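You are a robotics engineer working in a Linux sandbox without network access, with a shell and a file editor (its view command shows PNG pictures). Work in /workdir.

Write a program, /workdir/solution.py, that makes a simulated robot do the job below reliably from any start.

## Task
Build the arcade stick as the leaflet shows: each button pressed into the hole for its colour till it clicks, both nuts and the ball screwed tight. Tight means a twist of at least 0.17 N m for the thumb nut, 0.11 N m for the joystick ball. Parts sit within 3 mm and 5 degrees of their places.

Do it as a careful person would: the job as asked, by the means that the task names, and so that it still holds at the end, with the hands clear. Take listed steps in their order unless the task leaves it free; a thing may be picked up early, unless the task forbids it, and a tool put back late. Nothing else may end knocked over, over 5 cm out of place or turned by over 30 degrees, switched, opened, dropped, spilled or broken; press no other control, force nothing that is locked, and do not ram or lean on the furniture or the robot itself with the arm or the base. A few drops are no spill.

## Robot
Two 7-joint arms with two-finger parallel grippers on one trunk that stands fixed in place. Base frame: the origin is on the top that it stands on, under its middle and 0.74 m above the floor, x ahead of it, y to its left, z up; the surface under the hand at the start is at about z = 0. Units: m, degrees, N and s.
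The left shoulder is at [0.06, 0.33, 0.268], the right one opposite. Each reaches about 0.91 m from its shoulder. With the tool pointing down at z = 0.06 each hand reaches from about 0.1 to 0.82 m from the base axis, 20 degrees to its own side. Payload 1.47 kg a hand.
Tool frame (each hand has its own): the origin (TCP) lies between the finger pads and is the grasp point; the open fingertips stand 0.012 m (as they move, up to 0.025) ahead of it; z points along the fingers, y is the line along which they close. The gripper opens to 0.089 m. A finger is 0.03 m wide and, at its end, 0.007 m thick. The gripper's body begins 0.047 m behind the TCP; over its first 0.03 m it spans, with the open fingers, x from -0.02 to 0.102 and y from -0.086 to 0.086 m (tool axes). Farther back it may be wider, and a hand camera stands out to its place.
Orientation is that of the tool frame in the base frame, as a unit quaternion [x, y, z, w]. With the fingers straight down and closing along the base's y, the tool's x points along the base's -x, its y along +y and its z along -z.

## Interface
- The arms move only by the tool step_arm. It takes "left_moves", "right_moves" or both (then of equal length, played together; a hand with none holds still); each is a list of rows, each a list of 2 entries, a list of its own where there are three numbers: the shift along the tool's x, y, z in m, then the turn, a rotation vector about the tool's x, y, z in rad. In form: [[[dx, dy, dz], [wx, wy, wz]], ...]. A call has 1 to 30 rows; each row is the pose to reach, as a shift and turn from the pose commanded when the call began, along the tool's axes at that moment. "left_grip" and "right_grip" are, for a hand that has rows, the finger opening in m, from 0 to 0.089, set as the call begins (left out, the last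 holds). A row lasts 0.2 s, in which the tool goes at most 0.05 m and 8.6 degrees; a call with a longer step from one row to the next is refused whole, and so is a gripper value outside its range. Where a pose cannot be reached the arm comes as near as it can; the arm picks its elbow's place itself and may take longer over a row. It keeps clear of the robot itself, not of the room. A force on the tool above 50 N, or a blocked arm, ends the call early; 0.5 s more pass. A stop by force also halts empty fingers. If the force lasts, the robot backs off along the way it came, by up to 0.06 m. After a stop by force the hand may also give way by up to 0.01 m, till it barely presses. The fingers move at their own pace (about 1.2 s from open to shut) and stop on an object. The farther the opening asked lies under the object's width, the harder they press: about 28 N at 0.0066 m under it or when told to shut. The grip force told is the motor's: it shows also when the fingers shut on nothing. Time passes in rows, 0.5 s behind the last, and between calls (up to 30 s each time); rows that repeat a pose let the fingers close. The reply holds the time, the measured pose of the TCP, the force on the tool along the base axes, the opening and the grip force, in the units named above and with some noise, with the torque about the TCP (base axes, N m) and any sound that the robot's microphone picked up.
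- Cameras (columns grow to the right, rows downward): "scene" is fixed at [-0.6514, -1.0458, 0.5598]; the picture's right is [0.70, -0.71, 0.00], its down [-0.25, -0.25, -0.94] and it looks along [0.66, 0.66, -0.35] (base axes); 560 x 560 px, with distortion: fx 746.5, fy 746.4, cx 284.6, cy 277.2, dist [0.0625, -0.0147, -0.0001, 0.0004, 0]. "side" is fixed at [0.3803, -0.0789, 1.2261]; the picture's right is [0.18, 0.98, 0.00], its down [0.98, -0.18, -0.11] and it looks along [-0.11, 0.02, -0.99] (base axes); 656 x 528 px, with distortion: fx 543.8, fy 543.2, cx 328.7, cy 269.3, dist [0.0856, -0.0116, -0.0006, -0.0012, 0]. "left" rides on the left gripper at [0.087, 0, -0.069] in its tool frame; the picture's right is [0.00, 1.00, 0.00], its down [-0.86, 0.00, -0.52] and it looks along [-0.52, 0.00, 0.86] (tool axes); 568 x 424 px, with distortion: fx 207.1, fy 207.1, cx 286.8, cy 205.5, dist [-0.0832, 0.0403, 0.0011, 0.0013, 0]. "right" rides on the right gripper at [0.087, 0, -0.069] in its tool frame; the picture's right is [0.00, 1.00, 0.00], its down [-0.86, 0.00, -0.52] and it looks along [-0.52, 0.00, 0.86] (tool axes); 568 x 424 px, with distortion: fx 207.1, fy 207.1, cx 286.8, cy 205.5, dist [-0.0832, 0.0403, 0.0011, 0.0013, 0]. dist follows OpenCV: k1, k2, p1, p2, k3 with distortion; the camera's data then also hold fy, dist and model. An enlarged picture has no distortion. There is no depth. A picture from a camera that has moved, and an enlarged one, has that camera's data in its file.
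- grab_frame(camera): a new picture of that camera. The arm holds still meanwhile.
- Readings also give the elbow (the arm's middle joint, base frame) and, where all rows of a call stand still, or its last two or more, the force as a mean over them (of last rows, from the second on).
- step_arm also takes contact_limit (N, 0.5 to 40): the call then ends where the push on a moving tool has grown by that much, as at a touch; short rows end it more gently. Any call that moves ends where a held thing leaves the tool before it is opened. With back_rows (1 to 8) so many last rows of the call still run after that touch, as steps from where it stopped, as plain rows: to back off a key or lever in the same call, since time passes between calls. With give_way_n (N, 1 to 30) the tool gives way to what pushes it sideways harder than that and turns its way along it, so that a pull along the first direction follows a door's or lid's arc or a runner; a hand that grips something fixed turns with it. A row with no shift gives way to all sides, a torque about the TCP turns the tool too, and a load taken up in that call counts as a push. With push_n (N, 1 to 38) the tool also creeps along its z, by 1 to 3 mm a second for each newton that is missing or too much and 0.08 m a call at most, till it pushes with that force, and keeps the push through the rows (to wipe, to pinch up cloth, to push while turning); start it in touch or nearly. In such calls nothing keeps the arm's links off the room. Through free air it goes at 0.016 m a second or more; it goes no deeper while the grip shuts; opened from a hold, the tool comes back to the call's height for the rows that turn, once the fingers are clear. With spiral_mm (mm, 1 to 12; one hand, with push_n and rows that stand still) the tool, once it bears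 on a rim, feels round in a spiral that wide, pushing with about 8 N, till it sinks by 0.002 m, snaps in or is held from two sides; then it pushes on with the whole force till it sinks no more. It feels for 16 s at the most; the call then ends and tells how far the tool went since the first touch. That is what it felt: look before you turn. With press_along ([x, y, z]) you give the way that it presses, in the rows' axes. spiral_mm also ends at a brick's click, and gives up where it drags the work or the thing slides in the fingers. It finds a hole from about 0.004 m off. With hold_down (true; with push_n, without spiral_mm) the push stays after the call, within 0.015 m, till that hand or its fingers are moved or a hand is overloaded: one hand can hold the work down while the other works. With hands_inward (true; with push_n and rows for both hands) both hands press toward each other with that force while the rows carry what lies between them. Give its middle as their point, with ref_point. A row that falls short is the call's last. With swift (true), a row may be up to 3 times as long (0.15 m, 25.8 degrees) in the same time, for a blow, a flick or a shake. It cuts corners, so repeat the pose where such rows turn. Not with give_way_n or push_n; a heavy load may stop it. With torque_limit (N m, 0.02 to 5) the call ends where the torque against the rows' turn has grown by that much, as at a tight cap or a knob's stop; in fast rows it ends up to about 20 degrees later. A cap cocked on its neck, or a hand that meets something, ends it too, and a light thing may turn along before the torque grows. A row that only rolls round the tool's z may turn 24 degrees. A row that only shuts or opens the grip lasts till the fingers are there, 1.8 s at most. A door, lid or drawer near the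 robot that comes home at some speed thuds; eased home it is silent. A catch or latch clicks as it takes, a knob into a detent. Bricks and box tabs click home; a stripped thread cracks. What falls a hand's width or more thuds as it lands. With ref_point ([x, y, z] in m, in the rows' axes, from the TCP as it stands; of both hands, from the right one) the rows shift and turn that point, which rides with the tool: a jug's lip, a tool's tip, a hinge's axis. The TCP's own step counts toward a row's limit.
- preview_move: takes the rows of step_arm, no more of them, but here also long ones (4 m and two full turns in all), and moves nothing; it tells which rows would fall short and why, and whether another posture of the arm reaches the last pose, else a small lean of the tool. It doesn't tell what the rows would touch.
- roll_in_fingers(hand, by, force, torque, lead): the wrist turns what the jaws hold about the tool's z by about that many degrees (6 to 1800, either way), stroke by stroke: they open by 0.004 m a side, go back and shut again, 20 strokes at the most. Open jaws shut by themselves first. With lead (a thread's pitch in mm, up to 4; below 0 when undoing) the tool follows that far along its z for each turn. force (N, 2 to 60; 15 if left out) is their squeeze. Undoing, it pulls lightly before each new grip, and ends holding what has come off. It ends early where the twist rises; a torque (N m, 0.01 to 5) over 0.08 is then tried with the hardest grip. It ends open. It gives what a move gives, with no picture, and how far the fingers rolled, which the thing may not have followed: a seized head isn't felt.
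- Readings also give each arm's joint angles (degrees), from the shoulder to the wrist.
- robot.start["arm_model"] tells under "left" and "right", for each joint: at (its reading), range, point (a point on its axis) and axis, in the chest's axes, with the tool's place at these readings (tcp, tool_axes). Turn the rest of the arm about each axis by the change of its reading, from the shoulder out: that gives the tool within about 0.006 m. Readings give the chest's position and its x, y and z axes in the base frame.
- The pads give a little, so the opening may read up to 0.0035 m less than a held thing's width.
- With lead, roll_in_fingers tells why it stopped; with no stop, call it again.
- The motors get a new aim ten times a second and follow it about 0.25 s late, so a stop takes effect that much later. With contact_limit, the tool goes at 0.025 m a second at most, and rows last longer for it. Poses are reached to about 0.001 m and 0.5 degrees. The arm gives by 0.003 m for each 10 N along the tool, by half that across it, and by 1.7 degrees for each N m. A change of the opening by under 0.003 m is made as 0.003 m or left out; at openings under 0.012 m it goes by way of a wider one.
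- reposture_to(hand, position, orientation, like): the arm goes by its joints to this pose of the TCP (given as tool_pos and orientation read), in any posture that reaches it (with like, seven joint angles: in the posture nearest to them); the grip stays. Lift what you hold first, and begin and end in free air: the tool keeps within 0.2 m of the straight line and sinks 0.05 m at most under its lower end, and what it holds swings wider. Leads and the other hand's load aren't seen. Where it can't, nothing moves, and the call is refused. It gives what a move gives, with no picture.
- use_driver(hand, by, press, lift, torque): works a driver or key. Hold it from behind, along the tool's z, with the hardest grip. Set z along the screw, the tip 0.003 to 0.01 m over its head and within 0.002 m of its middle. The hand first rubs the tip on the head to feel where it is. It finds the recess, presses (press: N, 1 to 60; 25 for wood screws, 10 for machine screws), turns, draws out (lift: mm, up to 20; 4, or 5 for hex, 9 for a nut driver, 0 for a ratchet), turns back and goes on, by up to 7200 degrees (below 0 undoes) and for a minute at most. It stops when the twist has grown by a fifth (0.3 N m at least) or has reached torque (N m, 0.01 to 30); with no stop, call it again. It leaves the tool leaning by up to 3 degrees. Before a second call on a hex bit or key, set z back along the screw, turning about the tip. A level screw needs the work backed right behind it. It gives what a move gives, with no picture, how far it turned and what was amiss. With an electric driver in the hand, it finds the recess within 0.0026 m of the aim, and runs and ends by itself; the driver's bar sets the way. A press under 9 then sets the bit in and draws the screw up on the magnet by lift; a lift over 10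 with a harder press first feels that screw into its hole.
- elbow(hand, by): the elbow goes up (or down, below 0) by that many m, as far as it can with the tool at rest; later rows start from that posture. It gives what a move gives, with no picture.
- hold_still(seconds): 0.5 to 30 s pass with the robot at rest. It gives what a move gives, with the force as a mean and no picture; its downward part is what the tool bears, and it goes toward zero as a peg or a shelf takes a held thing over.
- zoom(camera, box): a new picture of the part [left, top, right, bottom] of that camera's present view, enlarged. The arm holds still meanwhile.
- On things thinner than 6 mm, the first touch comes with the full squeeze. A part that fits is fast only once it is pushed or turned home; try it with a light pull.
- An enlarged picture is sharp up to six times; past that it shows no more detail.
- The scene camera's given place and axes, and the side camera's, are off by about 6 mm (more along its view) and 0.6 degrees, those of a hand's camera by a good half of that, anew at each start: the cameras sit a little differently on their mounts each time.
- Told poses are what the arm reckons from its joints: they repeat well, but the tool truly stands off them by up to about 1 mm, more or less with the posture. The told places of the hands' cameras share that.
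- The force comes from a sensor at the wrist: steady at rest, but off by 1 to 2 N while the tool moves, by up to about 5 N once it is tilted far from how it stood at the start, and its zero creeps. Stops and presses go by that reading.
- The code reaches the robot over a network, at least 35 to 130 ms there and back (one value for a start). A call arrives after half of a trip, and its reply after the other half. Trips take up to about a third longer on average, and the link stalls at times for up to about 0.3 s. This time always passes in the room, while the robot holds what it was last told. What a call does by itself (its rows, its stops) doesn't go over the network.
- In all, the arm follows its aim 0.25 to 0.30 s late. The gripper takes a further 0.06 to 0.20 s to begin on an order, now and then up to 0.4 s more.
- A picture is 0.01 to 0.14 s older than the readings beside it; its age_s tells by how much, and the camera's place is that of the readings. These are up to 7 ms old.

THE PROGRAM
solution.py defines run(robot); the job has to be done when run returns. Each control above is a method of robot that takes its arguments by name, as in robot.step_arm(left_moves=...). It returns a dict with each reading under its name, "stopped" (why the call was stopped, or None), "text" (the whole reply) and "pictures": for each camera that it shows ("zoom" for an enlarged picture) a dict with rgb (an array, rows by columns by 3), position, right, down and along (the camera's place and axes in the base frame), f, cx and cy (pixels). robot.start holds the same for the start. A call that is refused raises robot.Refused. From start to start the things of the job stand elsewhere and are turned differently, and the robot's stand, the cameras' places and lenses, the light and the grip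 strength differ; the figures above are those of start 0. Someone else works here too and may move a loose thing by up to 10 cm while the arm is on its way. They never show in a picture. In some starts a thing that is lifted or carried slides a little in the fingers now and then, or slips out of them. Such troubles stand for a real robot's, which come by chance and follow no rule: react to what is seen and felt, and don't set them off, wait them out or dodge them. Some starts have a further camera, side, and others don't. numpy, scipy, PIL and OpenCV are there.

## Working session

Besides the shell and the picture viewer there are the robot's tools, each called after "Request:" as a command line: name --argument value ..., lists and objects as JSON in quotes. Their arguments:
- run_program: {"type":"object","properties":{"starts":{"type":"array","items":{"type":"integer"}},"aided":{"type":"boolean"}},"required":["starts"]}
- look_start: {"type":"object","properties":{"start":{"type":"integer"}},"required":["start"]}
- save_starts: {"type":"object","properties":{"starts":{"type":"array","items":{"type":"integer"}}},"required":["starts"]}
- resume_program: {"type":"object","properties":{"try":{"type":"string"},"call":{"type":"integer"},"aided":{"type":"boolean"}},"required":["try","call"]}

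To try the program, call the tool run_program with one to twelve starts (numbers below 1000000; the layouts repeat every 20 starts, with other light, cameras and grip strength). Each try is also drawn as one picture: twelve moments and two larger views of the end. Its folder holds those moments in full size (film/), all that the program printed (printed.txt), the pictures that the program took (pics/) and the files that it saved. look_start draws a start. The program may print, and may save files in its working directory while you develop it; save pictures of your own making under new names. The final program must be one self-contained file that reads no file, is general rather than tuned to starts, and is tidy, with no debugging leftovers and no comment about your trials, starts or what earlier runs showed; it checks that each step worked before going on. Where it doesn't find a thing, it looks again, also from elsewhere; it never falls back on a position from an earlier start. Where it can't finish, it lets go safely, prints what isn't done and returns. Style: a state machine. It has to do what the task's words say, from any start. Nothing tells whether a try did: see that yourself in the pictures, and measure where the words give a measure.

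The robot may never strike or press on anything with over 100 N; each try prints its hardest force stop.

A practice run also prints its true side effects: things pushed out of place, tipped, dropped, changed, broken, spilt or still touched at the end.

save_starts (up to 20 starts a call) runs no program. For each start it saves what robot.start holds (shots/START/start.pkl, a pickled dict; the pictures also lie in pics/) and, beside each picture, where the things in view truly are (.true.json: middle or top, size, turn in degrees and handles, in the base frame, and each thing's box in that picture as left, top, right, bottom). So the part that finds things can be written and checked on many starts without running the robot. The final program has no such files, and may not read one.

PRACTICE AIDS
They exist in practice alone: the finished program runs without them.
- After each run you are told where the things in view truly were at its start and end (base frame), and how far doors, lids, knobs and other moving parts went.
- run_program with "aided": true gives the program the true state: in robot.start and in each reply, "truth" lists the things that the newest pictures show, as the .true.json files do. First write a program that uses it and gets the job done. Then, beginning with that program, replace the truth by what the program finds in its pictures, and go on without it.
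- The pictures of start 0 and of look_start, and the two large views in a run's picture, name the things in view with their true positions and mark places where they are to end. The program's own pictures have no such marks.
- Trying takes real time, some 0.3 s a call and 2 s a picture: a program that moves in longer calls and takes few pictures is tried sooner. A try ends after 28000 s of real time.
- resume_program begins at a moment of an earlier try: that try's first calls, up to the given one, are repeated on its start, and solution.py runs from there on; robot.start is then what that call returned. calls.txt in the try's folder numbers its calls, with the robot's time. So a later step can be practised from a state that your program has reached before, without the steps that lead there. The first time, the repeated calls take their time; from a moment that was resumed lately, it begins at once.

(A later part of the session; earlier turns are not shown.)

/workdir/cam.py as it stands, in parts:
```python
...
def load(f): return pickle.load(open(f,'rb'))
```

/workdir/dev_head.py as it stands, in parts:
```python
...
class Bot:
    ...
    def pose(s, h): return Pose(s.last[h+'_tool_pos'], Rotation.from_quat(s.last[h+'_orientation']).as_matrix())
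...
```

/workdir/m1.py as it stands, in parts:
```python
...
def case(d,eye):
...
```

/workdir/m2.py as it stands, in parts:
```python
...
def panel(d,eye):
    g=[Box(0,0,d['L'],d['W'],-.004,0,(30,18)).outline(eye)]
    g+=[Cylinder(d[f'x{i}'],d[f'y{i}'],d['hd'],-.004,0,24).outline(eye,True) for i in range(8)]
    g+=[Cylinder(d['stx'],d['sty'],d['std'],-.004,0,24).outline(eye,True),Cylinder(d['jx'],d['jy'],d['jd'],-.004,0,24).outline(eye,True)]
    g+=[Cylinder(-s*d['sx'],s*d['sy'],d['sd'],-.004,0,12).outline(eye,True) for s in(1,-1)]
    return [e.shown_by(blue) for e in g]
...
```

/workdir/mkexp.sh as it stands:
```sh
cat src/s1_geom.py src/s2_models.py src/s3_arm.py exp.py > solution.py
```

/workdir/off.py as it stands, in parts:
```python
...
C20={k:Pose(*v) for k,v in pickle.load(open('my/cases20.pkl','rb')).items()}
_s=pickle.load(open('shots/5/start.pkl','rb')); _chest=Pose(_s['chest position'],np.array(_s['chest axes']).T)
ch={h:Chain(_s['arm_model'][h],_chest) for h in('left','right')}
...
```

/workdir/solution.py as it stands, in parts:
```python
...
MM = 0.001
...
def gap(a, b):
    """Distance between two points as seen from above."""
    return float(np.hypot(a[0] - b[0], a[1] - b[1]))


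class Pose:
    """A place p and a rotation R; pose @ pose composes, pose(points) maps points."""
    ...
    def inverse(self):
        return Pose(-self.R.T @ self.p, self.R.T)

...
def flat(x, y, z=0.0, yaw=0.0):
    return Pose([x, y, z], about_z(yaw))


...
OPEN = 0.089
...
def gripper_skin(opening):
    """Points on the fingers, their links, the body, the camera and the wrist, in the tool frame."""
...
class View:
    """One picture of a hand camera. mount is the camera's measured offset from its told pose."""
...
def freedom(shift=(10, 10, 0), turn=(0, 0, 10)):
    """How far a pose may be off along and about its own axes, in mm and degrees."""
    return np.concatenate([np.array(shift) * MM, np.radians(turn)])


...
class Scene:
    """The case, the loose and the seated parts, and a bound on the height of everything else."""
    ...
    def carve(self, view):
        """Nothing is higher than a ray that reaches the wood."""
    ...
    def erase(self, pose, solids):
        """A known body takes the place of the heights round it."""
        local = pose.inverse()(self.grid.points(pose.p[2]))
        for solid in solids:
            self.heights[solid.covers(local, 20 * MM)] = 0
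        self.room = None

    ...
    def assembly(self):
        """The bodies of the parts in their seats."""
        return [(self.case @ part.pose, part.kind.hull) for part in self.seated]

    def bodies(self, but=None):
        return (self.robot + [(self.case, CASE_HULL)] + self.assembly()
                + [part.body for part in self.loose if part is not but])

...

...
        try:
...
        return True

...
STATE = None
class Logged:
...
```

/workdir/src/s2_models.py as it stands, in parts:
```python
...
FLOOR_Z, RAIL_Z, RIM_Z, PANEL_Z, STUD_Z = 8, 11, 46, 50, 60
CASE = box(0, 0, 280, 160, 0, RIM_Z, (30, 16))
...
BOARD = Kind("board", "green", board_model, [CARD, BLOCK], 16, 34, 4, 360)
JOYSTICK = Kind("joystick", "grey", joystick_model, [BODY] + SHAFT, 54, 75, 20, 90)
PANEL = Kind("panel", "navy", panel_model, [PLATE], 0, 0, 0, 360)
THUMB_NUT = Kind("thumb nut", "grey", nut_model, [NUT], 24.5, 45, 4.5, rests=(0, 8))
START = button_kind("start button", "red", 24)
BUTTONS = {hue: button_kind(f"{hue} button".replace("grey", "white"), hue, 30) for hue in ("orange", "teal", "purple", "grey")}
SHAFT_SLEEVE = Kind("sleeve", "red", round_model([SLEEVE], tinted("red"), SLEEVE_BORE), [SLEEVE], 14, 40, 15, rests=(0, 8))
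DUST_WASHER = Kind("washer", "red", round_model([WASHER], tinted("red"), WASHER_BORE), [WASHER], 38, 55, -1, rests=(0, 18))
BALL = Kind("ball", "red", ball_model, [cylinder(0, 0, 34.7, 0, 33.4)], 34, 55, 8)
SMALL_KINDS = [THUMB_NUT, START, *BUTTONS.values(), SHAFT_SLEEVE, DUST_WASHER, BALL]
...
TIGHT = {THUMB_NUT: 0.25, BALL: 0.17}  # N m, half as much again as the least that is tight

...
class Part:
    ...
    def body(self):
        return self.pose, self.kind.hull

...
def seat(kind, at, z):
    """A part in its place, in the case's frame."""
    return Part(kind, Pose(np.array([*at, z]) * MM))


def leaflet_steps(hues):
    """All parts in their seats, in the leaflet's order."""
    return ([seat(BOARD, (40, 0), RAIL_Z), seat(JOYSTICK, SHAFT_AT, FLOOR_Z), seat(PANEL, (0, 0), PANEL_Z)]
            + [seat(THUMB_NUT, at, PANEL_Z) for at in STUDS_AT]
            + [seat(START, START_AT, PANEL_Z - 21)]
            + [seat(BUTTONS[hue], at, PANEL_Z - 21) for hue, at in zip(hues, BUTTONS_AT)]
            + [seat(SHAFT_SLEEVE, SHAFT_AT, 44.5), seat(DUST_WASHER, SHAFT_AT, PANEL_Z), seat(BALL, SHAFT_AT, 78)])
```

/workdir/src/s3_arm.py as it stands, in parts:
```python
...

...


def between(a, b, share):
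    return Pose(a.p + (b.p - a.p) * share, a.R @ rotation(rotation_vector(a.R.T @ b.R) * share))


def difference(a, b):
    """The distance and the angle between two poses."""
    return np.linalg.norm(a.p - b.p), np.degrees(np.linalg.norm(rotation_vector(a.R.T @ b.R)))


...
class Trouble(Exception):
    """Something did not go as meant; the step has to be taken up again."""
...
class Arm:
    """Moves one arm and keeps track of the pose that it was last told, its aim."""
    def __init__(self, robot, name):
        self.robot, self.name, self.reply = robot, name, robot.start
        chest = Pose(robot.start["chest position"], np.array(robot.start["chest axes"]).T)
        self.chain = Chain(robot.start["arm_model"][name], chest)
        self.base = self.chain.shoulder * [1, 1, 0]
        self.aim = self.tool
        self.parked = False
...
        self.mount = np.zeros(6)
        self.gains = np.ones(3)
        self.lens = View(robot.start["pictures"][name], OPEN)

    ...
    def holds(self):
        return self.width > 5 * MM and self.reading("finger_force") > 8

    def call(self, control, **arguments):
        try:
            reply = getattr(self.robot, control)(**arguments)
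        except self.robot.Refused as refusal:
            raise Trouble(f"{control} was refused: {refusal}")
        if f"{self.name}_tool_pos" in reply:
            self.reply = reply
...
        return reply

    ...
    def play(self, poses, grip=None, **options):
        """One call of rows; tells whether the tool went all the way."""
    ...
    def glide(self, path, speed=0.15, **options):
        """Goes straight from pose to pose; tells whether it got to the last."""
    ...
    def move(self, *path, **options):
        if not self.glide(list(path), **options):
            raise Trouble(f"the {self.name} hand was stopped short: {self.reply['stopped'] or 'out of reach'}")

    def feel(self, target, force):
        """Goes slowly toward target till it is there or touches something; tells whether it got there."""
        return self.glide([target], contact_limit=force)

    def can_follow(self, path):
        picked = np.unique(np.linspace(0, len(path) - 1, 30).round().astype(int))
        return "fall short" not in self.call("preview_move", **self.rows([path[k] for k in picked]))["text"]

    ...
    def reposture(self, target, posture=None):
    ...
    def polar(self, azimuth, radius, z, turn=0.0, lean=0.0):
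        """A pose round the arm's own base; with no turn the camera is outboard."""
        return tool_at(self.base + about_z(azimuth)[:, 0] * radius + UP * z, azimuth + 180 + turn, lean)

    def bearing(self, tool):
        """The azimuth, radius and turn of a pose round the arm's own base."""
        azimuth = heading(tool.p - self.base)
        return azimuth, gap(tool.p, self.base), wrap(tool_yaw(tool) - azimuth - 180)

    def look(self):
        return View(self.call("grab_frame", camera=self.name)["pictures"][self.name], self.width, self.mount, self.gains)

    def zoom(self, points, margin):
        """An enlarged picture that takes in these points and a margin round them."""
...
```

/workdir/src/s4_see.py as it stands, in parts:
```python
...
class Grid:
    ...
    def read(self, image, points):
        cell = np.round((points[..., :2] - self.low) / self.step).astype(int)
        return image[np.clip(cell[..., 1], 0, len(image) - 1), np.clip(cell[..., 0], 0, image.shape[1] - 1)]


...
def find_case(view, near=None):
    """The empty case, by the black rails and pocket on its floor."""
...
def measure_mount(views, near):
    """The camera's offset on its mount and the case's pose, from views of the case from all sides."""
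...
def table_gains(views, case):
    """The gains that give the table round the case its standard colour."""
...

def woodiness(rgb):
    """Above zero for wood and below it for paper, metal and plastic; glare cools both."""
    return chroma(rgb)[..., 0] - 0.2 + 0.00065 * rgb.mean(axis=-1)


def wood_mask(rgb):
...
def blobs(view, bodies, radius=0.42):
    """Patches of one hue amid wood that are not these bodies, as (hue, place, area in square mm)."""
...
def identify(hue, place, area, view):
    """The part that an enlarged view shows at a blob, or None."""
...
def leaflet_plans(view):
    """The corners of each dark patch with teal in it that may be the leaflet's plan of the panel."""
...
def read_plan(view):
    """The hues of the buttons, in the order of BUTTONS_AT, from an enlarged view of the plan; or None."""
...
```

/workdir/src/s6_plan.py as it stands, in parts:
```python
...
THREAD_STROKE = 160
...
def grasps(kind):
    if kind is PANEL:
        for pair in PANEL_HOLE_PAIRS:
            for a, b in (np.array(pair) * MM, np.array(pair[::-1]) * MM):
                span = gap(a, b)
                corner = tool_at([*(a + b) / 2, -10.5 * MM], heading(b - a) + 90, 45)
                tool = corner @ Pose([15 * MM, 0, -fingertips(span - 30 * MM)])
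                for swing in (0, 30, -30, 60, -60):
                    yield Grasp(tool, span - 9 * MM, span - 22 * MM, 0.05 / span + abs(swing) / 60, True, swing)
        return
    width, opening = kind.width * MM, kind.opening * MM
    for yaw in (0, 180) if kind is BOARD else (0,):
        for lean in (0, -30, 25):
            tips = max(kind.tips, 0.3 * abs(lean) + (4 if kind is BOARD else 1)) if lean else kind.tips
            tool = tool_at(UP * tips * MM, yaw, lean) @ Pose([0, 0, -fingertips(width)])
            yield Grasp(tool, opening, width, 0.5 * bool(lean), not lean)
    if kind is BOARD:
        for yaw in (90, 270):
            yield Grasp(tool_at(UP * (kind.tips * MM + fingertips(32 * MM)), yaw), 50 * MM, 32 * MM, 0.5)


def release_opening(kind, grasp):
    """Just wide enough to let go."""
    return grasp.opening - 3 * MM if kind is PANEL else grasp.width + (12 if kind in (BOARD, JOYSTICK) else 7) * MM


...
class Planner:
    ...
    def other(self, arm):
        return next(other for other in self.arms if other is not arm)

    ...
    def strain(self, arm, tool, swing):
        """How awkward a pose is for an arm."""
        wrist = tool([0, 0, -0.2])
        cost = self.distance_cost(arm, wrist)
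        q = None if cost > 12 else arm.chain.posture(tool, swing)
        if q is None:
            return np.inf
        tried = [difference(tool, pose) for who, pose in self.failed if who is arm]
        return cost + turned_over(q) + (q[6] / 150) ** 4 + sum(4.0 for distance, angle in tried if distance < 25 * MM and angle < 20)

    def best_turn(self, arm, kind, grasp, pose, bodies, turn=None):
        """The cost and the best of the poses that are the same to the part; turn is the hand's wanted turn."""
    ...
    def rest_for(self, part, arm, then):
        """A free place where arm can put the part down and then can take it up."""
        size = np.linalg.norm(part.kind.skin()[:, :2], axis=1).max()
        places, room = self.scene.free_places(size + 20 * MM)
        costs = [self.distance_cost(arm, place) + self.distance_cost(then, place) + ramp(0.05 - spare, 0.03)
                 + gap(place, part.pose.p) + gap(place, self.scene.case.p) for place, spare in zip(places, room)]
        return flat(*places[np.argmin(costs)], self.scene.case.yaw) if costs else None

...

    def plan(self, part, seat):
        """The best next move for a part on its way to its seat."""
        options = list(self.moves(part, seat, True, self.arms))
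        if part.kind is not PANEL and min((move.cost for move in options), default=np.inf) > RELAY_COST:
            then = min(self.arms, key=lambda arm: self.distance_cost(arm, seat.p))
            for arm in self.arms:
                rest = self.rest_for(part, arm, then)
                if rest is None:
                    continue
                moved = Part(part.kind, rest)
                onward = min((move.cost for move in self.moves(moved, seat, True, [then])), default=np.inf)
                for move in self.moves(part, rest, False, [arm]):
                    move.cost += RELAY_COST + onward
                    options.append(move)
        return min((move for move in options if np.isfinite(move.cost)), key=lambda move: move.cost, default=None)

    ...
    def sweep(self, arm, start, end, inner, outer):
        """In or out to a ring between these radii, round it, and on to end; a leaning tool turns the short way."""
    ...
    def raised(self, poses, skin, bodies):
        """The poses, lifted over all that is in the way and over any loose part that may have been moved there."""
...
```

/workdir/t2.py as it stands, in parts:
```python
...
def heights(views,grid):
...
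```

```bash
cd /workdir && df -h . | tail -1 && du -sh runs && python3 --version && cat > src/s7_pilot.py <<'EOF'


# ---------------------------------------------------------------- getting about and looking round

HUB_Z = 0.2
LOOKOUT_Z = 0.33


class Pilot:
    """Takes one hand at a time from place to place, while the other waits aside."""

    def __init__(self, planner):
        self.planner, self.scene = planner, planner.scene

    @staticmethod
    def hub(arm, tool):
        """A pose high over the table, near the tool's, where the arm can change its posture."""
        azimuth, radius, _ = arm.bearing(tool)
        return Pose(arm.polar(azimuth, np.clip(radius, 0.26, 0.42), max(tool.p[2], HUB_Z)).p, tool.R)

    def route(self, arm, start, end, load=None):
        """load is a held part and the tool's pose in its frame."""
        skin, part = gripper_skin(arm.width), None
        if load is not None:
            part, grip = load
            skin = np.concatenate([skin, grip.inverse()(part.kind.skin())])
        return self.planner.route(arm, start, end, skin, self.scene.bodies(but=part))

    def withdraw(self, arm, load=None):
        """Up and in to where the arm can change its posture."""
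        hub = self.hub(arm, arm.aim)
        if arm.aim.p[2] < HUB_Z - 5 * MM or gap(arm.aim.p, arm.base) > 0.43:
            if gap(arm.aim.p, arm.base) < 0.26:
                hub = arm.aim.raised(hub.p[2] - arm.aim.p[2])
            arm.glide(self.route(arm, arm.aim, hub, load), speed=0.2)
        if arm.aim.p[2] < HUB_Z - 30 * MM:
            raise Trouble(f"the {arm.name} hand does not get clear")

    def park(self, arm):
        if not arm.parked:
            self.withdraw(arm)
            beside_case = 0.0 if self.scene.case is None else self.scene.case.p[1] + 0.12
            azimuth = -65 if arm.name == "right" else np.degrees(np.arcsin(np.clip(beside_case / 0.38, -0.1, 0.95)))
            arm.reposture(arm.polar(azimuth, 0.38, LOOKOUT_Z))
            arm.parked = True

    def wake(self, arm):
        self.park(self.planner.other(arm))
        arm.parked = False

    def visit(self, arm, lookout):
        """Goes to a pose high over the table; tells whether the arm got there."""
        self.wake(arm)
        self.withdraw(arm)
        try:
            arm.reposture(lookout)
        except Trouble:
            return False
        return True

    def travel(self, arm, target, height, swing=0, load=None):
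        """Goes to that height over target, in a posture that gets down to it. A load is carried low if it can be."""
        self.wake(arm)
        if load is not None and self.follow(arm, target, height, load):
            return
        self.withdraw(arm, load)
        hub = self.hub(arm, target)
        ways = [(hub, arm.chain.posture(hub, swing))]
        posture = arm.chain.posture(target, swing)
        if posture is not None and turned_over(posture):
            ways.insert(0, (target.raised(HUB_Z - target.p[2]), posture))
        for hub, posture in ways:
            try:
                arm.reposture(hub, posture)
            except Trouble:
                if load is not None and not arm.holds:
                    raise
                continue
            if self.follow(arm, target, height, load):
                return
        raise Trouble(f"the {arm.name} arm finds no way to its place")

    def follow(self, arm, target, height, load):
        path = self.route(arm, arm.aim, target.raised(height), load)
        if not arm.can_follow(path + [target]):
            return False
        arm.move(*path, speed=0.2 if load is None else 0.12)
        return True


class Scout:
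    """Finds the parts and the leaflet's colour plan, and enters them in the scene."""

    def __init__(self, pilot):
        self.pilot, self.scene, self.arms = pilot, pilot.scene, pilot.planner.arms
        self.hues = None
        self.dismissed = []

    def lookouts(self, arm, radius=0.36, turn=0, lean=22):
        side = 1 if arm.name == "left" else -1
        poses = [arm.polar(side * azimuth, radius, LOOKOUT_Z, turn, lean) for azimuth in range(-75, 101, 25)]
        return [pose for pose in poses if abs(pose.p[1] - self.scene.case.p[1]) < 0.6]

    def lacks(self, kind):
        return sum(part.kind is kind for part in self.scene.loose + self.scene.seated) < KIT[kind]

    def notice(self, arm, view, near=None):
        """Looks closer at whatever is new in the view: if it may be a missing part, or lies near that place."""
        for kind, find in ((PANEL, find_panel), (BOARD, find_board)):
            if self.lacks(kind):
                fit = find(view)
                if fit.support > 0.6:
                    self.scene.add(Part(kind, fit.pose))
        for corners in leaflet_plans(view) if self.hues is None else []:
            self.hues = self.hues or read_plan(arm.zoom(corners, 8 * MM))
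        large = [part.body for part in self.scene.loose if part.kind in (PANEL, BOARD)]
        for hue, place, area in blobs(view, self.scene.robot + [(self.scene.case, [CASE])] + large):
            wanted = any(kind.hue == hue and self.lacks(kind) for kind in KIT)
            if (wanted or near is not None and gap(place, near) < 0.1) and self.is_new(hue, place):
                part = identify(hue, place, area, arm.zoom(place, (65 if area > 2000 else 40) * MM))
                if part is None:
                    self.dismissed.append(place)
                else:
                    self.scene.add(part)

    def is_new(self, hue, place):
        known = any(part.kind.hue == hue and gap(part.pose.p, place) < (35 if part.kind is JOYSTICK else 20) * MM
                    for part in self.scene.loose)
        in_reach = place[0] > -0.08 and min(gap(place, arm.base) for arm in self.arms) < 0.72
        return in_reach and not known and sum(gap(place, other) < 15 * MM for other in self.dismissed) < 3

    def look_from(self, arm, lookout):
        if self.pilot.visit(arm, lookout):
            view = arm.look()
            self.scene.carve(view)
            self.notice(arm, view)

    def search(self, found, near):
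        """Looks from more and more places, first at what lies round near, till found() holds."""
        self.dismissed = []
        for radius, turn, lean in ((0.36, 0, 22), (0.30, 0, 0), (0.40, 90, 0), (0.40, -90, 0), (0.42, 180, 15)):
            for arm in sorted(self.arms, key=lambda arm: gap(arm.base, near)):
                for lookout in sorted(self.lookouts(arm, radius, turn, lean), key=lambda pose: gap(pose.p, near)):
                    self.look_from(arm, lookout)
                    if found():
                        return True
        return False
EOF
cat > src/s8_job.py <<'EOF'


# ---------------------------------------------------------------- the job

class State(Enum):
    PREPARE = auto()
    CALIBRATE = auto()
    SURVEY = auto()
    CHOOSE = auto()
    SEARCH = auto()
    APPROACH = auto()
    LOCATE = auto()
    PICK = auto()
    CARRY = auto()
    SET_DOWN = auto()
    ALIGN = auto()
    INSERT = auto()
    PRESS = auto()
    THREAD = auto()
    TIGHTEN = auto()
    CHECK = auto()
    RECOVER = auto()
    STOP = auto()
    DONE = auto()


# Heights of a part's foot over its seat in mm: for the first look, for the last look, and once it has entered.
WAY_IN = {BOARD: (50, 16, 1.8), JOYSTICK: (50, 14, 2.5), PANEL: (58, 16, 2.5), THUMB_NUT: (40, 14, 6.5),
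          SHAFT_SLEEVE: (70, 46, 2.5), DUST_WASHER: (55, 28, 2.5), BALL: (40, 12, 4.8),
          **{kind: (55, 25, 16) for kind in (START, *BUTTONS.values())}}
PATIENCE = 10


class Job:
    """The state machine. Each state is a method that returns the next state; any Trouble leads to RECOVER."""

    def __init__(self, robot):
        self.arms = [Arm(robot, name) for name in ("left", "right")]
        self.scene = Scene([arm.base for arm in self.arms])
        self.planner = Planner(self.arms, self.scene)
        self.pilot = Pilot(self.planner)
        self.scout = Scout(self.pilot)
        self.state, self.interrupted = State.PREPARE, None
        self.troubles = 0
        self.steps = []
        self.part = self.move = None
        self.grip = None  # the tool's pose in the frame of the held part
        self.goal = None  # where that part is to go; in the case's frame if it is a seat
        self.tries = 0  # at the seat, in this grip
        self.last_seen = None

    def run(self):
        while self.state is not State.DONE:
            try:
                self.state = getattr(self, self.state.name.lower())()
            except Trouble as trouble:
                print(f"{self.state.name}: {trouble}")
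                self.interrupted, self.state = self.state, State.RECOVER

    @property
    def arm(self):
        return self.move.arm

    @property
    def kind(self):
        return self.part.kind

    @property
    def step(self):
        return self.steps[len(self.scene.seated)]

    @property
    def held(self):
        """The pose of the part in the hand."""
        return self.arm.tool @ self.grip.inverse()

    @property
    def target(self):
        return self.scene.case @ self.goal if self.move.seats else self.goal

    @property
    def height(self):
        """Of the held part over its target."""
        return self.held.p[2] - self.target.p[2]

    # ------------------------------------------------------------ getting to know the table

    def prepare(self):
        for arm in self.arms:
            azimuth, radius, _ = arm.bearing(arm.aim)
            arm.move(Pose(arm.polar(azimuth, min(radius, 0.38), LOOKOUT_Z).p, arm.aim.R))
        for arm, side in zip(self.arms, (1, -1)):
            for azimuth in (-65, -35, -80, -10):
                if self.pilot.visit(arm, arm.polar(side * azimuth, 0.36, LOOKOUT_Z, 0, 22)):
                    self.scene.case = find_case(arm.look())
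                    if self.scene.case is not None:
                        return State.CALIBRATE
        raise Trouble("the case is not in sight")

    def calibrate(self):
        """Each camera's offset and colour cast, from views all round the case."""
        for arm in self.arms:
            azimuth, radius, _ = arm.bearing(self.scene.case)
            radius = np.clip(radius, 0.27, 0.56)
            while gap(arm.polar(azimuth, radius, 0).p, self.planner.other(arm).base) < 0.28:
                radius -= 0.02
            views = []
            for turn, z in ((0, 0.24), (120, 0.24), (60, 0.15), (-60, 0.15), (-120, 0.24), (90, 0.2), (-90, 0.2)):
                lookout = arm.polar(azimuth, radius, z, turn)
                if len(views) < 5 + self.troubles and self.pilot.visit(arm, lookout, at_once=bool(views)):
                    views.append(arm.look())
            arm.mount, self.scene.case = measure_mount(views, self.scene.case)
            arm.gains = table_gains(views, self.scene.case)
        self.scene.erase(self.scene.case, [CASE])
        return State.SURVEY

    def survey(self):
        for arm in self.arms[::-1]:
            for lookout in self.scout.lookouts(arm):
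                self.scout.look_from(arm, lookout)
        if self.scout.hues is None and not self.scout.search(lambda: self.scout.hues, self.scene.case.p):
            print("The leaflet's colour plan can't be read.")
            return State.STOP
        self.steps = leaflet_steps(self.scout.hues)
        return State.CHOOSE

    def search(self):
        kind = self.step.kind
        near = self.scene.case.p if self.last_seen is None else self.last_seen
        if self.scout.search(lambda: any(part.kind is kind for part in self.scene.loose), near):
            return State.CHOOSE
        print(f"No {kind.name} is to be found.")
        return State.STOP

    # ------------------------------------------------------------ fetching a part

    def choose(self):
        if len(self.scene.seated) == len(self.steps):
            return State.STOP
        parts = [part for part in self.scene.loose if part.kind is self.step.kind]
        if not parts:
            return State.SEARCH
        plans = [(self.planner.plan(part, self.scene.case @ self.step.pose), part) for part in parts]
        plans = [(move, part) for move, part in plans if move is not None]
        if not plans:
            self.scene.loose = [part for part in self.scene.loose if part not in parts]
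            raise Trouble(f"no grip brings the {self.step.kind.name} to its seat")
        self.move, self.part = min(plans, key=lambda plan: plan[0].cost)
        self.part.pose, self.last_seen = self.move.start, self.move.start.p
        self.goal = self.scene.case.inverse() @ self.move.goal if self.move.seats else self.move.goal
        return State.APPROACH

    def approach(self):
        grasp = self.move.grasp
        self.pilot.wake(self.arm)
        self.arm.grip(grasp.opening)
        if self.kind is PANEL:
            self.pilot.travel(self.arm, self.target @ grasp.tool, 70 * MM, grasp.swing)
            self.measure_case([self.arm.look()])
        self.pilot.travel(self.arm, self.part.pose @ grasp.tool, (60 if self.kind is PANEL else 90) * MM, grasp.swing)
        return State.LOCATE

    def locate(self):
        """Measures the part from two heights; if it isn't there any more, looks for it."""
        views = [self.close_up(self.part.pose, 20 * MM)]
        fit = fit_model(self.kind.model, self.part.pose, views, lying_freedom(self.kind), 6 * MM)
        if fit.support > 0.5:
            self.arm.move((fit.pose @ self.move.grasp.tool).raised((25 if self.kind is PANEL else 35) * MM), contact_limit=8)
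            views.append(self.close_up(fit.pose, 12 * MM))
            fit = fit_model(self.kind.model, fit.pose, views, lying_freedom(self.kind), 2.5 * MM)
        if fit.support <= 0.5:
            self.scene.loose.remove(self.part)
            raise Trouble(f"the {self.kind.name} is not where it was")
        self.part.pose = fit.pose
        return State.PICK

    def pick(self):
        arm, grasp = self.arm, self.move.grasp
        self.scene.loose.remove(self.part)
        tool = self.part.pose @ grasp.tool
        if not arm.feel(tool, 6) and difference(arm.tool, tool)[0] > 2 * MM:
            raise Trouble(f"the fingers met something on their way to the {self.kind.name}")
        arm.grip(0)
        if not arm.holds or abs(arm.width - grasp.width) > 6 * MM:
            raise Trouble(f"the fingers did not close on the {self.kind.name} as meant")
        self.grip, self.tries = grasp.tool, 0
        arm.move(arm.aim.raised(30 * MM), speed=0.06)
        self.measure_grip(self.close_up(self.held, 12 * MM))
        return State.CARRY

    def carry(self):
        height = WAY_IN[self.kind][0] if self.move.seats else 30
        self.pilot.travel(self.arm, self.target @ self.grip, height * MM, self.move.grasp.swing, (self.part, self.grip))
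        return State.ALIGN if self.move.seats else State.SET_DOWN

    def set_down(self):
        self.measure_grip(self.close_up(self.held, 12 * MM))
        self.arm.feel((self.target @ self.grip).raised(-4 * MM), 4)
        self.expect_hold()
        self.part.pose = self.held
        self.let_go()
        self.scene.add(self.part)
        return State.CHOOSE

    # ------------------------------------------------------------ putting it in

    def align(self):
        """Measures the seat and the part in the hand from two heights."""
        for height in WAY_IN[self.kind][:2]:
            self.arm.move((self.target @ self.grip).raised(height * MM), speed=0.08)
            self.expect_hold()
            views = [self.arm.look()]
            if self.kind is not PANEL:
                views.append(self.arm.zoom(np.vstack([self.held(self.kind.skin()), self.target.p]), 20 * MM))
            self.measure_grip(views[-1])
            if self.kind is not PANEL:
                self.measure_case(views)
        self.arm.move((self.target @ self.grip).raised((height - 2) * MM), speed=0.03)
        return State.INSERT

    def insert(self):
        arm, entered = self.arm, WAY_IN[self.kind][2] * MM
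        self.tries += 1
        arm.clicks = 0
        arm.feel((self.target @ self.grip).raised(-4 * MM), 5)
        self.expect_hold()
        if self.height > entered and self.kind is not PANEL:
            arm.play([arm.aim] * 3, push_n=8, spiral_mm=2.5)
            self.expect_hold()
        if self.height > entered:
            raise Trouble(f"the {self.kind.name} stands {self.height / MM:.1f} mm over its seat")
        if self.kind in TIGHT:
            return State.THREAD
        return State.PRESS if self.kind is START or self.kind in BUTTONS.values() else State.CHECK

    def press(self):
        for force in (14, 22, 30, 38):
            if not self.arm.clicks:
                self.arm.play([self.arm.aim] * 8, push_n=force)
        if not self.arm.clicks and not self.is_fast():
            raise Trouble(f"the {self.kind.name} does not click")
        return State.CHECK

    def thread(self):
        """Turns the part under a light push, stroke by stroke, till its thread has caught."""
        arm = self.arm
        for _ in range(4):
            part = arm.aim @ self.grip.inverse()
            arm.play([part @ flat(0, 0, 0, -turn) @ self.grip for turn in range(8, THREAD_STROKE + 1, 8)], push_n=4)
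            self.expect_hold()
            if self.is_fast():
                return State.TIGHTEN
            arm.feel(arm.aim.raised(-8 * MM), 3)
            self.turn_back()
            arm.grip(0)
            self.expect_hold()
        raise Trouble(f"the thread of the {self.kind.name} does not catch")

    def tighten(self):
        arm = self.arm
        for _ in range(5):
            self.turn_back()
            reply = arm.call("roll_in_fingers", hand=arm.name, by=1800, torque=TIGHT[self.kind], lead=1)
            arm.aim = arm.tool
            if "twist" in reply["text"]:
                return State.CHECK
        raise Trouble(f"the {self.kind.name} does not get tight")

    def check(self):
        """Lets go and sees whether the part sits in its seat."""
        self.let_go()
        views = [self.arm.look()]
        if self.kind is not PANEL:
            views.append(self.arm.zoom(self.target(self.kind.skin()), 20 * MM))
            self.measure_case(views, [(self.target, self.kind.hull)])
        fit = fit_model(self.kind.model, self.target, views[-1:], lying_freedom(self.kind), 4 * MM, self.scene.assembly())
        distance, angle = difference(fit.pose, self.target)
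        if fit.support < 0.3 or distance > 3.5 * MM or angle > 4:
            self.last_seen = self.target.p
            if fit.support > 0.5:
                self.scene.add(Part(self.kind, fit.pose))
            raise Trouble(f"the {self.kind.name} does not sit in its seat")
        self.scene.seated.append(self.step)
        self.troubles, self.planner.failed, self.last_seen = 0, [], None
        return State.CHOOSE

    # ------------------------------------------------------------ when something goes wrong, and the end

    def recover(self):
        self.troubles += 1
        if self.troubles > PATIENCE:
            return State.STOP
        if self.interrupted in (State.PREPARE, State.CALIBRATE):
            return State.PREPARE
        if not self.steps:
            return State.SURVEY
        if self.interrupted in (State.CHOOSE, State.SEARCH):
            return State.CHOOSE
        arm = self.arm
        if self.interrupted is State.APPROACH:
            self.planner.failed.append((arm, self.part.pose @ self.move.grasp.tool))
        if self.grip is not None and arm.holds:
            arm.feel(arm.aim.raised(np.clip(WAY_IN[self.kind][0] * MM - self.height, 0.005, 0.08)), 12)
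            if self.interrupted in (State.INSERT, State.PRESS, State.THREAD) and self.tries < 3:
                return State.ALIGN
            self.planner.failed.append((arm, self.target @ self.grip))
            rest = self.move.start if self.kind is PANEL else self.planner.rest_near(self.part, arm, self.move.grasp)
            self.move, self.goal = replace(self.move, seats=False), rest
            return State.CARRY
        if self.grip is not None:
            self.last_seen, self.grip = arm.tool.p, None
        arm.grip(self.move.grasp.opening)
        arm.glide([arm.aim.raised(max(0.005, 0.16 - arm.aim.p[2]))])
        arm.grip(OPEN)
        self.scout.dismissed = []
        self.scout.notice(arm, arm.look())
        return State.CHOOSE

    def stop(self):
        for arm in self.arms:
            try:
                if arm.holds:
                    arm.feel(arm.aim.raised(-arm.aim.p[2]), 4)
                    arm.grip(arm.width + 10 * MM)
                self.pilot.park(arm)
            except Trouble as trouble:
                print(f"STOP: {trouble}")
        missing = [step.kind.name for step in self.steps[len(self.scene.seated):]] if self.steps else ["every part"]
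        print("Not done: " + ", ".join(missing) if missing else "The arcade stick is built.")
        return State.DONE

    # ------------------------------------------------------------ what several states do

    def close_up(self, pose, margin):
        return self.arm.look() if self.kind is PANEL else self.arm.zoom(pose(self.kind.skin()), margin)

    def expect_hold(self):
        if not self.arm.holds:
            raise Trouble(f"the {self.kind.name} has left the fingers")

    def measure_grip(self, view):
        """Where the part sits in the fingers; a round one counts as tilted only if that fits clearly better."""
        self.expect_hold()
        guess, kind = self.held, self.kind
        if kind in SMALL_KINDS:
            guess = self.arm.tool @ Pose(self.grip.p, self.move.grasp.tool.R).inverse()
            fit = fit_model(kind.model, guess, [view], freedom((4, 0.7, 3), (0, 0, 0)), 5 * MM)
            if kind is not BALL:
                tilted = fit_model(kind.model, self.held, [view], freedom((4, 0.7, 3), (0, 8, 0)), 5 * MM)
                if difference(tilted.pose, guess)[1] > 3 and tilted.count > 1.15 * fit.count:
                    fit = tilted
        else:
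            fit = fit_model(kind.model, guess, [view], freedom((4, 4, 4), (3, 3, 3)), 5 * MM)
        if fit.support < 0.4:
            raise Trouble(f"the {kind.name} doesn't sit in the fingers as it should")
        self.grip = fit.pose.inverse() @ self.arm.tool

    def measure_case(self, views, blockers=()):
        """By its rim and floor while it is open, later by the panel."""
        covered = any(part.kind is PANEL for part in self.scene.seated)
        model, level = (panel_model, PANEL_Z * MM) if covered else (case_model, 0.0)
        blockers = [body for body in self.scene.assembly() if body[1] is not PANEL.hull] + list(blockers)
        if self.grip is not None:
            blockers.append((self.held, self.kind.hull))
        guess = flat(*self.scene.case.p[:2], level, self.scene.case.yaw)
        fit = fit_model(model, guess, views, freedom((3, 3, 2), (0, 0, 1)), 4 * MM, blockers)
        if fit.support < 0.35:
            raise Trouble("the case is not where it was")
        self.scene.case = fit.pose.raised(-level)

    def is_fast(self):
        """Whether the held part stays in its seat under a light pull."""
        self.arm.play([self.arm.aim] * 2)
        before = self.arm.tool.p[2]
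        self.arm.feel(self.arm.aim.raised(7 * MM), 4)
        self.expect_hold()
        return self.arm.tool.p[2] - before < 3.5 * MM

    def turn_back(self):
        """Opens the fingers, takes them back for a new stroke and centres them on the part."""
        arm, grasp = self.arm, self.move.grasp
        arm.grip(grasp.width + 10 * MM)
        part = flat(*self.held.p, self.target.yaw)
        arm.move(*self.planner.sweep(arm, arm.aim, part @ grasp.tool, 0, 1))
        fit = fit_model(self.kind.model, part, [self.close_up(part, 12 * MM)], freedom((2, 2, 2), (0, 0, 0)), 3 * MM)
        if fit.support < 0.5:
            raise Trouble(f"the {self.kind.name} is not on its thread")
        self.grip = grasp.tool
        arm.feel(fit.pose @ self.grip, 6)

    def let_go(self):
        self.arm.grip(max(self.arm.width, release_opening(self.kind, self.move.grasp)))
        self.grip = None
        self.arm.move(self.arm.aim.raised((45 if self.kind in SMALL_KINDS else 80) * MM), speed=0.1)


def lying_freedom(kind):
    """How far a part at rest may be from where it is thought to be."""
    if kind is BOARD:
        return freedom((5, 5, 5), (5, 5, 3))
    return freedom((5, 5, 3), (0, 0, 0 if kind in SMALL_KINDS else 4))


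def run(robot):
    Job(robot).run()
EOF
python3 - <<'EOF'
import re
def sub(f,a,b):
    s=open(f).read(); assert s.count(a)==1,(f,a,s.count(a)); open(f,'w').write(s.replace(a,b))
sub('src/s7_pilot.py','''    def visit(self, arm, lookout):
        """Goes to a pose high over the table; tells whether the arm got there."""
        self.wake(arm)
        self.withdraw(arm)
''','''    def visit(self, arm, lookout, at_once=False):
        """Goes to a pose high over the table; tells whether the arm got there."""
        self.wake(arm)
        if not at_once:
            self.withdraw(arm)
''')
sub('src/s2_models.py','TIGHT = {','KIT = {kind: 2 if kind is THUMB_NUT or kind in BUTTONS.values() else 1 for kind in [BOARD, JOYSTICK, PANEL] + SMALL_KINDS}\nTIGHT = {')
sub('src/s3_arm.py','def between(a, b, share):','def turned_over(posture):\n    return posture[5] < -15\n\n\ndef between(a, b, share):')
sub('src/s3_arm.py','        self.parked = False\n','        self.parked = False\n        self.clicks = 0\n')
sub('src/s3_arm.py','            self.reply = reply\n        return reply','            self.reply = reply\n        self.clicks += "snap" in reply["text"]\n        return reply')
sub('src/s6_plan.py','(q[5] < -15)','turned_over(q)')
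sub('src/s6_plan.py','(0, -20, 25)','(0, -30, 25)')
sub('src/s6_plan.py','    def plan(self, part, seat):','''    def rest_near(self, part, arm, grasp):
        """A free place and turn for putting down a part that is in the hand."""
        rest = self.rest_for(part, arm, arm) or part.pose
        return self.best_turn(arm, part.kind, grasp, rest, self.scene.bodies())[1]

    def plan(self, part, seat):''')
sub('src/s4_see.py','8 * MM)\n\n\n\ndef woodiness','8 * MM)\n\n\ndef woodiness')
EOF
cat > dev.py <<'EOF'


# ---- development wrapper (not part of the final program)
import pickle, base64, zlib, traceback, io, sys, time
STATE = None
class Logged:
    def __init__(s, robot):
        s._r = robot; s.Refused = robot.Refused; s.start = dict(robot.start); s.n = 0; s.f = open('log.txt', 'w'); s.t = s.start.get('t', 0)
        if STATE:
            first = STATE['start']; s.n = STATE['call']
            s.start = {**first, **{k: v for k, v in s.start.items() if k != 'pictures'}, 'pictures': first['pictures']}
        global LOG; LOG = s
    def note(s, *a):
        print(*a, file=s.f); s.f.flush()
    def __getattr__(s, name):
        def call(**k):
            s.n += 1
            h = k.get('hand') or k.get('camera') or ('left' if 'left_moves' in k else 'right')
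            opts = ' '.join(f"{a.replace('left_', '').replace('right_', '').replace('contact_limit', 'lim')}={round(b, 4) if isinstance(b, float) else b}" for a, b in k.items() if a not in ('hand', 'camera', 'left_moves', 'right_moves', 'position', 'orientation', 'like', 'box'))
            try: r = getattr(s._r, name)(**k)
            except s.Refused as e:
                s.note(f'#{s.n} {name} {h} REFUSED {e}'); raise
            s.t = r.get('t', s.t)
            if name in ('grab_frame', 'zoom'):
                p = dict(r['pictures']['zoom' if name == 'zoom' else h]); del p['rgb']; p['hand'] = h; p['width'] = s.last[h+'_width']
                s.note(f'#{s.n} {name[:4]} {h[0]}')
                PICS[s.n] = p
                cv2.imwrite(f'p{s.n:04d}.jpg', r['pictures']['zoom' if name == 'zoom' else h]['rgb'][..., ::-1], [cv2.IMWRITE_JPEG_QUALITY, 97, cv2.IMWRITE_JPEG_SAMPLING_FACTOR, cv2.IMWRITE_JPEG_SAMPLING_FACTOR_444])
                return r
            extra = [l for l in r['text'].split('\n') if not l.startswith(('left_', 'right_', 'chest', 't:', 'left joints', 'right joints'))]
            if h+'_tool_pos' in r:
                s.last = r
                f = lambda v, d: ','.join(f'{x:.{d}f}' for x in v)
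                s.note(f"#{s.n} {s.t:.0f}s {name[:4]} {h[0]} {opts} p {f(np.array(r[h+'_tool_pos'])*1e3, 1)} q {f(r[h+'_joint angles'], 0)} F {f(r[h+'_ft_force'], 0)} w {r[h+'_width']*1e3:.1f}/{r[h+'_finger_force']:.0f}", *[e.replace('the force on the tool changed by as much as was asked', 'TOUCH').split('; the commanded pose')[0] for e in (extra or [r['stopped'] or ''])])
            else: s.note(f'#{s.n} {name[:4]} {h[0]}', *[e for e in extra if 'every row is in reach' not in e])
            return r
        return call
PICS = {}
def note(*a): LOG.note('>>', *a)
np.set_printoptions(suppress=True)
def mm(p): return np.round(np.asarray(p)*1e3, 1)
def show(T): return f'{mm(T.p)} yaw {T.yaw:.1f} tilt {T.tilt:.1f}'
_fit_model = fit_model
def fit_model(model, guess, views, *a, **k):
    f = _fit_model(model, guess, views, *a, **k); who = sys._getframe(1).f_code.co_name
    if who not in ('identify', '<genexpr>', 'find_case', 'lying_poses'):
        name = next((kind.name for kind in KIT if kind.model is model), 'case')
        note(f' fit {who} {name} {show(f.pose)} moved {mm(guess.inverse()(f.pose.p))} sup {f.support:.2f} n {f.count}')
    return f
_add = Scene.add
def add(self, part):
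    note(' add', part.kind.name, show(part.pose)); _add(self, part)
Scene.add = add
class Saver(pickle.Pickler):
    def persistent_id(s, o):
        if isinstance(o, Kind): return ('kind', o.name)
        if isinstance(o, type) and o.__module__ == __name__ and globals().get(o.__name__) is o: return ('g', o.__name__)
        if isinstance(o, Logged): return ('robot',)
        if isinstance(o, View): return ('lens', next(a.name for a in JOB.arms if a.lens is o))
        if isinstance(o, Grid): return ('grid',)
        if any(o is a.reply for a in JOB.arms): return ('reply',)
        if o is JOB.scene.room and o is not None: return ('none',)
class Loader(pickle.Unpickler):
    def persistent_load(s, i):
        return {'kind': lambda: next(k for k in KIT if k.name == i[1]), 'g': lambda: globals()[i[1]], 'robot': lambda: LOG, 'none': lambda: None, 'reply': lambda: LOG.start,
                'lens': lambda: View(LOG.start['pictures'][i[1]], OPEN), 'grid': lambda: Scene([]).grid}[i[0]]()
def logged_state(name, method):
    def state(self):
        extra = ''
        if name == 'approach': extra = f'{self.kind.name} {self.arm.name} cost {self.move.cost:.1f} seats {self.move.seats} swing {self.move.grasp.swing} from {show(self.move.start)} to {show(self.move.goal)}'
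        if name in ('press', 'thread', 'check', 'recover', 'tighten') and self.grip is not None: extra = f'foot {mm(self.target.inverse()(self.held.p))}'
        LOG.note(f'== {name.upper()} after #{LOG.n} {extra}')
        b = io.BytesIO(); Saver(b).dump(self); open(f'state{LOG.n:04d}.pkl', 'wb').write(zlib.compress(b.getvalue(), 1)) if name in ('choose', 'align', 'recover', 'tighten', 'approach', 'insert', 'press', 'thread', 'pick', 'search') and not SAVED.get(LOG.n) else None
        SAVED[LOG.n] = SAVED.get(LOG.n) or name in ('choose', 'recover')
        try: return method(self)
        except Trouble as e: LOG.note('!! TROUBLE', name, e); raise
    return state
SAVED = {}
for _s in State:
    if hasattr(Job, _s.name.lower()): setattr(Job, _s.name.lower(), logged_state(_s.name.lower(), getattr(Job, _s.name.lower())))
def run(robot):
    global JOB
    r = Logged(robot); r.last = r.start
    if not STATE:
        st = {k: v for k, v in robot.start.items() if k != 'truth'}; st['pictures'] = {h: {**st['pictures'][h], 'rgb': st['pictures'][h]['rgb']*0} for h in ('left', 'right')}
        open('start.pkl', 'wb').write(zlib.compress(pickle.dumps(st)))
    try:
        if STATE: JOB = Loader(io.BytesIO(zlib.decompress(STATE['state']))).load()
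        else: JOB = Job(r)
        HOOK(JOB)
        JOB.run()
    except Exception: print(traceback.format_exc()[-900:]); r.note(traceback.format_exc())
    finally:
        pickle.dump(PICS, open('pics.pkl', 'wb'))
        pickle.dump(({a.name: (a.mount, a.gains) for a in JOB.arms}, (JOB.scene.case.p, JOB.scene.case.R)), open('cal.pkl', 'wb'))
        print(f'calls {r.n} time {r.t:.0f}s cpu {time.process_time():.0f}s hues', JOB.scout.hues)
def HOOK(job): pass
EOF
cat > build.py <<'EOF'
"""build.py dev|final [run_dir call [hook.py]]: concatenates the sources into solution.py"""
import sys,glob,pickle,base64,zlib,os
mode=sys.argv[1]
hooks=[a for a in sys.argv[2:] if a.endswith('.py')]; args=[a for a in sys.argv[2:] if not a.endswith('.py')]
s=''.join(open(f).read() for f in sorted(glob.glob('src/s*.py'))+([] if mode=='final' else ['dev.py'])+hooks)
if args:
    d=args[0].rstrip('/'); st={'call':int(args[1])}
    first=sorted(glob.glob('runs/*_start'+d.split('_start')[1]+'/start.pkl'))[-1]
    st['start']=pickle.loads(zlib.decompress(open(first,'rb').read()))
    st['state']=open(f'{d}/state{int(args[1]):04d}.pkl','rb').read()
    s=s.replace('STATE = None','STATE = pickle.loads(zlib.decompress(base64.b64decode(%r)))'%base64.b64encode(zlib.compress(pickle.dumps(st))))
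open('solution.py','w').write(s); compile(s,'solution.py','exec'); print(len(s.split('\n')),'lines')
EOF
python3 build.py dev && python3 -c "import solution" && python3 -m pyflakes solution.py 2>&1 | head
```

```text
/dev/vda        252G  2.2G   80G   3% /
642M	runs
Python 3.13.15
2018 lines
python3.13: No module named pyflakes
```

Request:
run_program --starts '[40,42]'

```text
start 40: the program ran to its end; ended at 511 s after 276 calls; force stops 0; side effects: none; picture: runs/023_start40/film.png
truly, at the start (base frame, m): circuit board middle [0.506, 0.297, 0.017], turned -131.0 degrees; joystick unit middle [0.477, -0.035, 0.039], turned -14.0 degrees; button panel middle [0.27, 0.296, 0.026], turned -108.0 degrees; shaft sleeve middle [0.459, -0.187, 0.023], turned -28.0 degrees; dust washer middle [0.454, -0.425, 0.019], turned -90.0 degrees; thumb nut middle [0.3, -0.307, 0.007], turned 4.0 degrees; thumb nut middle [0.377, -0.319, 0.007], turned -135.0 degrees; orange arcade button middle [0.351, -0.532, 0.015], turned -153.0 degrees; teal arcade button middle [0.132, 0.022, 0.015], turned -54.0 degrees; white arcade button middle [0.135, -0.065, 0.015], turned -141.0 degrees; purple arcade button middle [0.175, -0.239, 0.015], turned -50.0 degrees; teal arcade button middle [0.388, -0.26, 0.015], turned 61.0 degrees; purple arcade button middle [0.151, -0.55, 0.015], turned 78.0 degrees; orange arcade button middle [0.623, -0.377, 0.015], turned -5.0 degrees; white arcade button middle [0.171, -0.451, 0.015], turned -15.0 degrees; start button middle [0.428, -0.108, 0.015], turned -42.0 degrees
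truly, at the end (base frame, m): circuit board middle [0.3, -0.091, 0.023], turned 91.0 degrees; joystick unit middle [0.477, -0.035, 0.039], turned -14.0 degrees; button panel middle [0.27, 0.296, 0.026], turned -108.0 degrees; shaft sleeve middle [0.459, -0.187, 0.023], turned -28.0 degrees; dust washer middle [0.454, -0.425, 0.019], turned -90.0 degrees; thumb nut middle [0.3, -0.307, 0.007], turned 4.0 degrees; thumb nut middle [0.377, -0.319, 0.007], turned -135.0 degrees; orange arcade button middle [0.351, -0.532, 0.015], turned -153.0 degrees; teal arcade button middle [0.132, 0.022, 0.015], turned -54.0 degrees; white arcade button middle [0.135, -0.065, 0.015], turned -141.0 degrees; purple arcade button middle [0.175, -0.239, 0.015], turned -50.0 degrees; teal arcade button middle [0.388, -0.26, 0.015], turned 61.0 degrees; purple arcade button middle [0.151, -0.55, 0.015], turned 78.0 degrees; orange arcade button middle [0.623, -0.377, 0.015], turned -5.0 degrees; white arcade button middle [0.171, -0.451, 0.015], turned -15.0 degrees; start button middle [0.428, -0.108, 0.015], turned -42.0 degrees
INSERT: the board stands 5.7 mm over its seat
INSERT: the board stands 8.3 mm over its seat
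INSERT: the board stands 8.1 mm over its seat
INSERT: the board stands 6.8 mm over its seat
INSERT: the board stands 7.0 mm over its seat
INSERT: the board stands 8.3 mm over its seat
INSERT: the board stands 5.2 mm over its seat
INSERT: the board stands 6.6 mm over its seat
INSERT: the board stands 8.2 mm over its seat
INSERT: the board stands 6.6 mm over its seat
INSERT: the board stands 5.6 mm over its seat
Not done: board, joystick, panel, thumb nut, thumb nut, start button, orange button, teal button, white button, purple button, teal button, purple button, orange button, white button, sleeve, washer, ball
calls 276 time 511s cpu 27s hues ['orange', 'teal', 'grey', 'purple', 'teal', 'purple', 'orange', 'grey']

start 42: the program ran to its end; ended at 494 s after 274 calls; force stops 1, the hardest at 50 N; side effects: none; picture: runs/023_start42/film.png
truly, at the start (base frame, m): circuit board middle [0.48, 0.474, 0.019], turned -164.0 degrees; joystick unit middle [0.514, 0.356, 0.039], turned -65.0 degrees; button panel middle [0.219, 0.598, 0.026], turned -81.0 degrees; shaft sleeve middle [0.523, 0.031, 0.015], turned -67.0 degrees; dust washer middle [0.45, -0.153, 0.019], turned -91.0 degrees; thumb nut middle [0.382, -0.137, 0.007], turned 82.0 degrees; thumb nut middle [0.525, 0.197, 0.007], turned 8.0 degrees; orange arcade button middle [0.245, -0.046, 0.015], turned -171.0 degrees; teal arcade button middle [0.133, -0.158, 0.015], turned -66.0 degrees; white arcade button middle [0.216, 0.051, 0.015], turned 109.0 degrees; purple arcade button middle [0.518, 0.076, 0.015], turned -173.0 degrees; teal arcade button middle [0.259, -0.151, 0.015], turned -5.0 degrees; purple arcade button middle [0.545, -0.206, 0.015], turned 169.0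 degrees; orange arcade button middle [0.428, 0.166, 0.015], turned -21.0 degrees; white arcade button middle [0.358, -0.061, 0.015], turned -116.0 degrees; start button middle [0.389, 0.054, 0.015], turned -179.0 degrees
truly, at the end (base frame, m): circuit board middle [0.294, 0.206, 0.023], turned 90.0 degrees; joystick unit middle [0.514, 0.356, 0.039], turned -65.0 degrees; button panel middle [0.219, 0.598, 0.026], turned -81.0 degrees; shaft sleeve middle [0.523, 0.031, 0.015], turned -67.0 degrees; dust washer middle [0.45, -0.153, 0.019], turned -91.0 degrees; thumb nut middle [0.382, -0.137, 0.007], turned 82.0 degrees; thumb nut middle [0.525, 0.197, 0.007], turned 8.0 degrees; orange arcade button middle [0.245, -0.046, 0.015], turned -171.0 degrees; teal arcade button middle [0.133, -0.158, 0.015], turned -66.0 degrees; white arcade button middle [0.216, 0.051, 0.015], turned 109.0 degrees; purple arcade button middle [0.518, 0.076, 0.015], turned -173.0 degrees; teal arcade button middle [0.259, -0.151, 0.015], turned -5.0 degrees; purple arcade button middle [0.545, -0.206, 0.015], turned 169.0 degrees; orange arcade button middle [0.428, 0.166, 0.015], turned -21.0 degrees; white arcade button middle [0.358, -0.061, 0.015], turned -116.0 degrees; start button middle [0.389, 0.054, 0.015], turned -179.0 degrees
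INSERT: the board stands 4.3 mm over its seat
INSERT: the board stands 5.1 mm over its seat
ALIGN: the left hand was stopped short: out of reach
INSERT: the board stands 2.7 mm over its seat
INSERT: the board stands 4.5 mm over its seat
INSERT: the board stands 6.5 mm over its seat
CARRY: the left hand was stopped short: out of reach
INSERT: the board stands 4.5 mm over its seat
INSERT: the board stands 3.8 mm over its seat
INSERT: the board stands 7.2 mm over its seat
INSERT: the board stands 4.2 mm over its seat
Not done: board, joystick, panel, thumb nut, thumb nut, start button, orange button, teal button, white button, purple button, teal button, purple button, orange button, white button, sleeve, washer, ball
calls 274 time 494s cpu 30s hues ['orange', 'teal', 'grey', 'purple', 'teal', 'purple', 'orange', 'grey']
```

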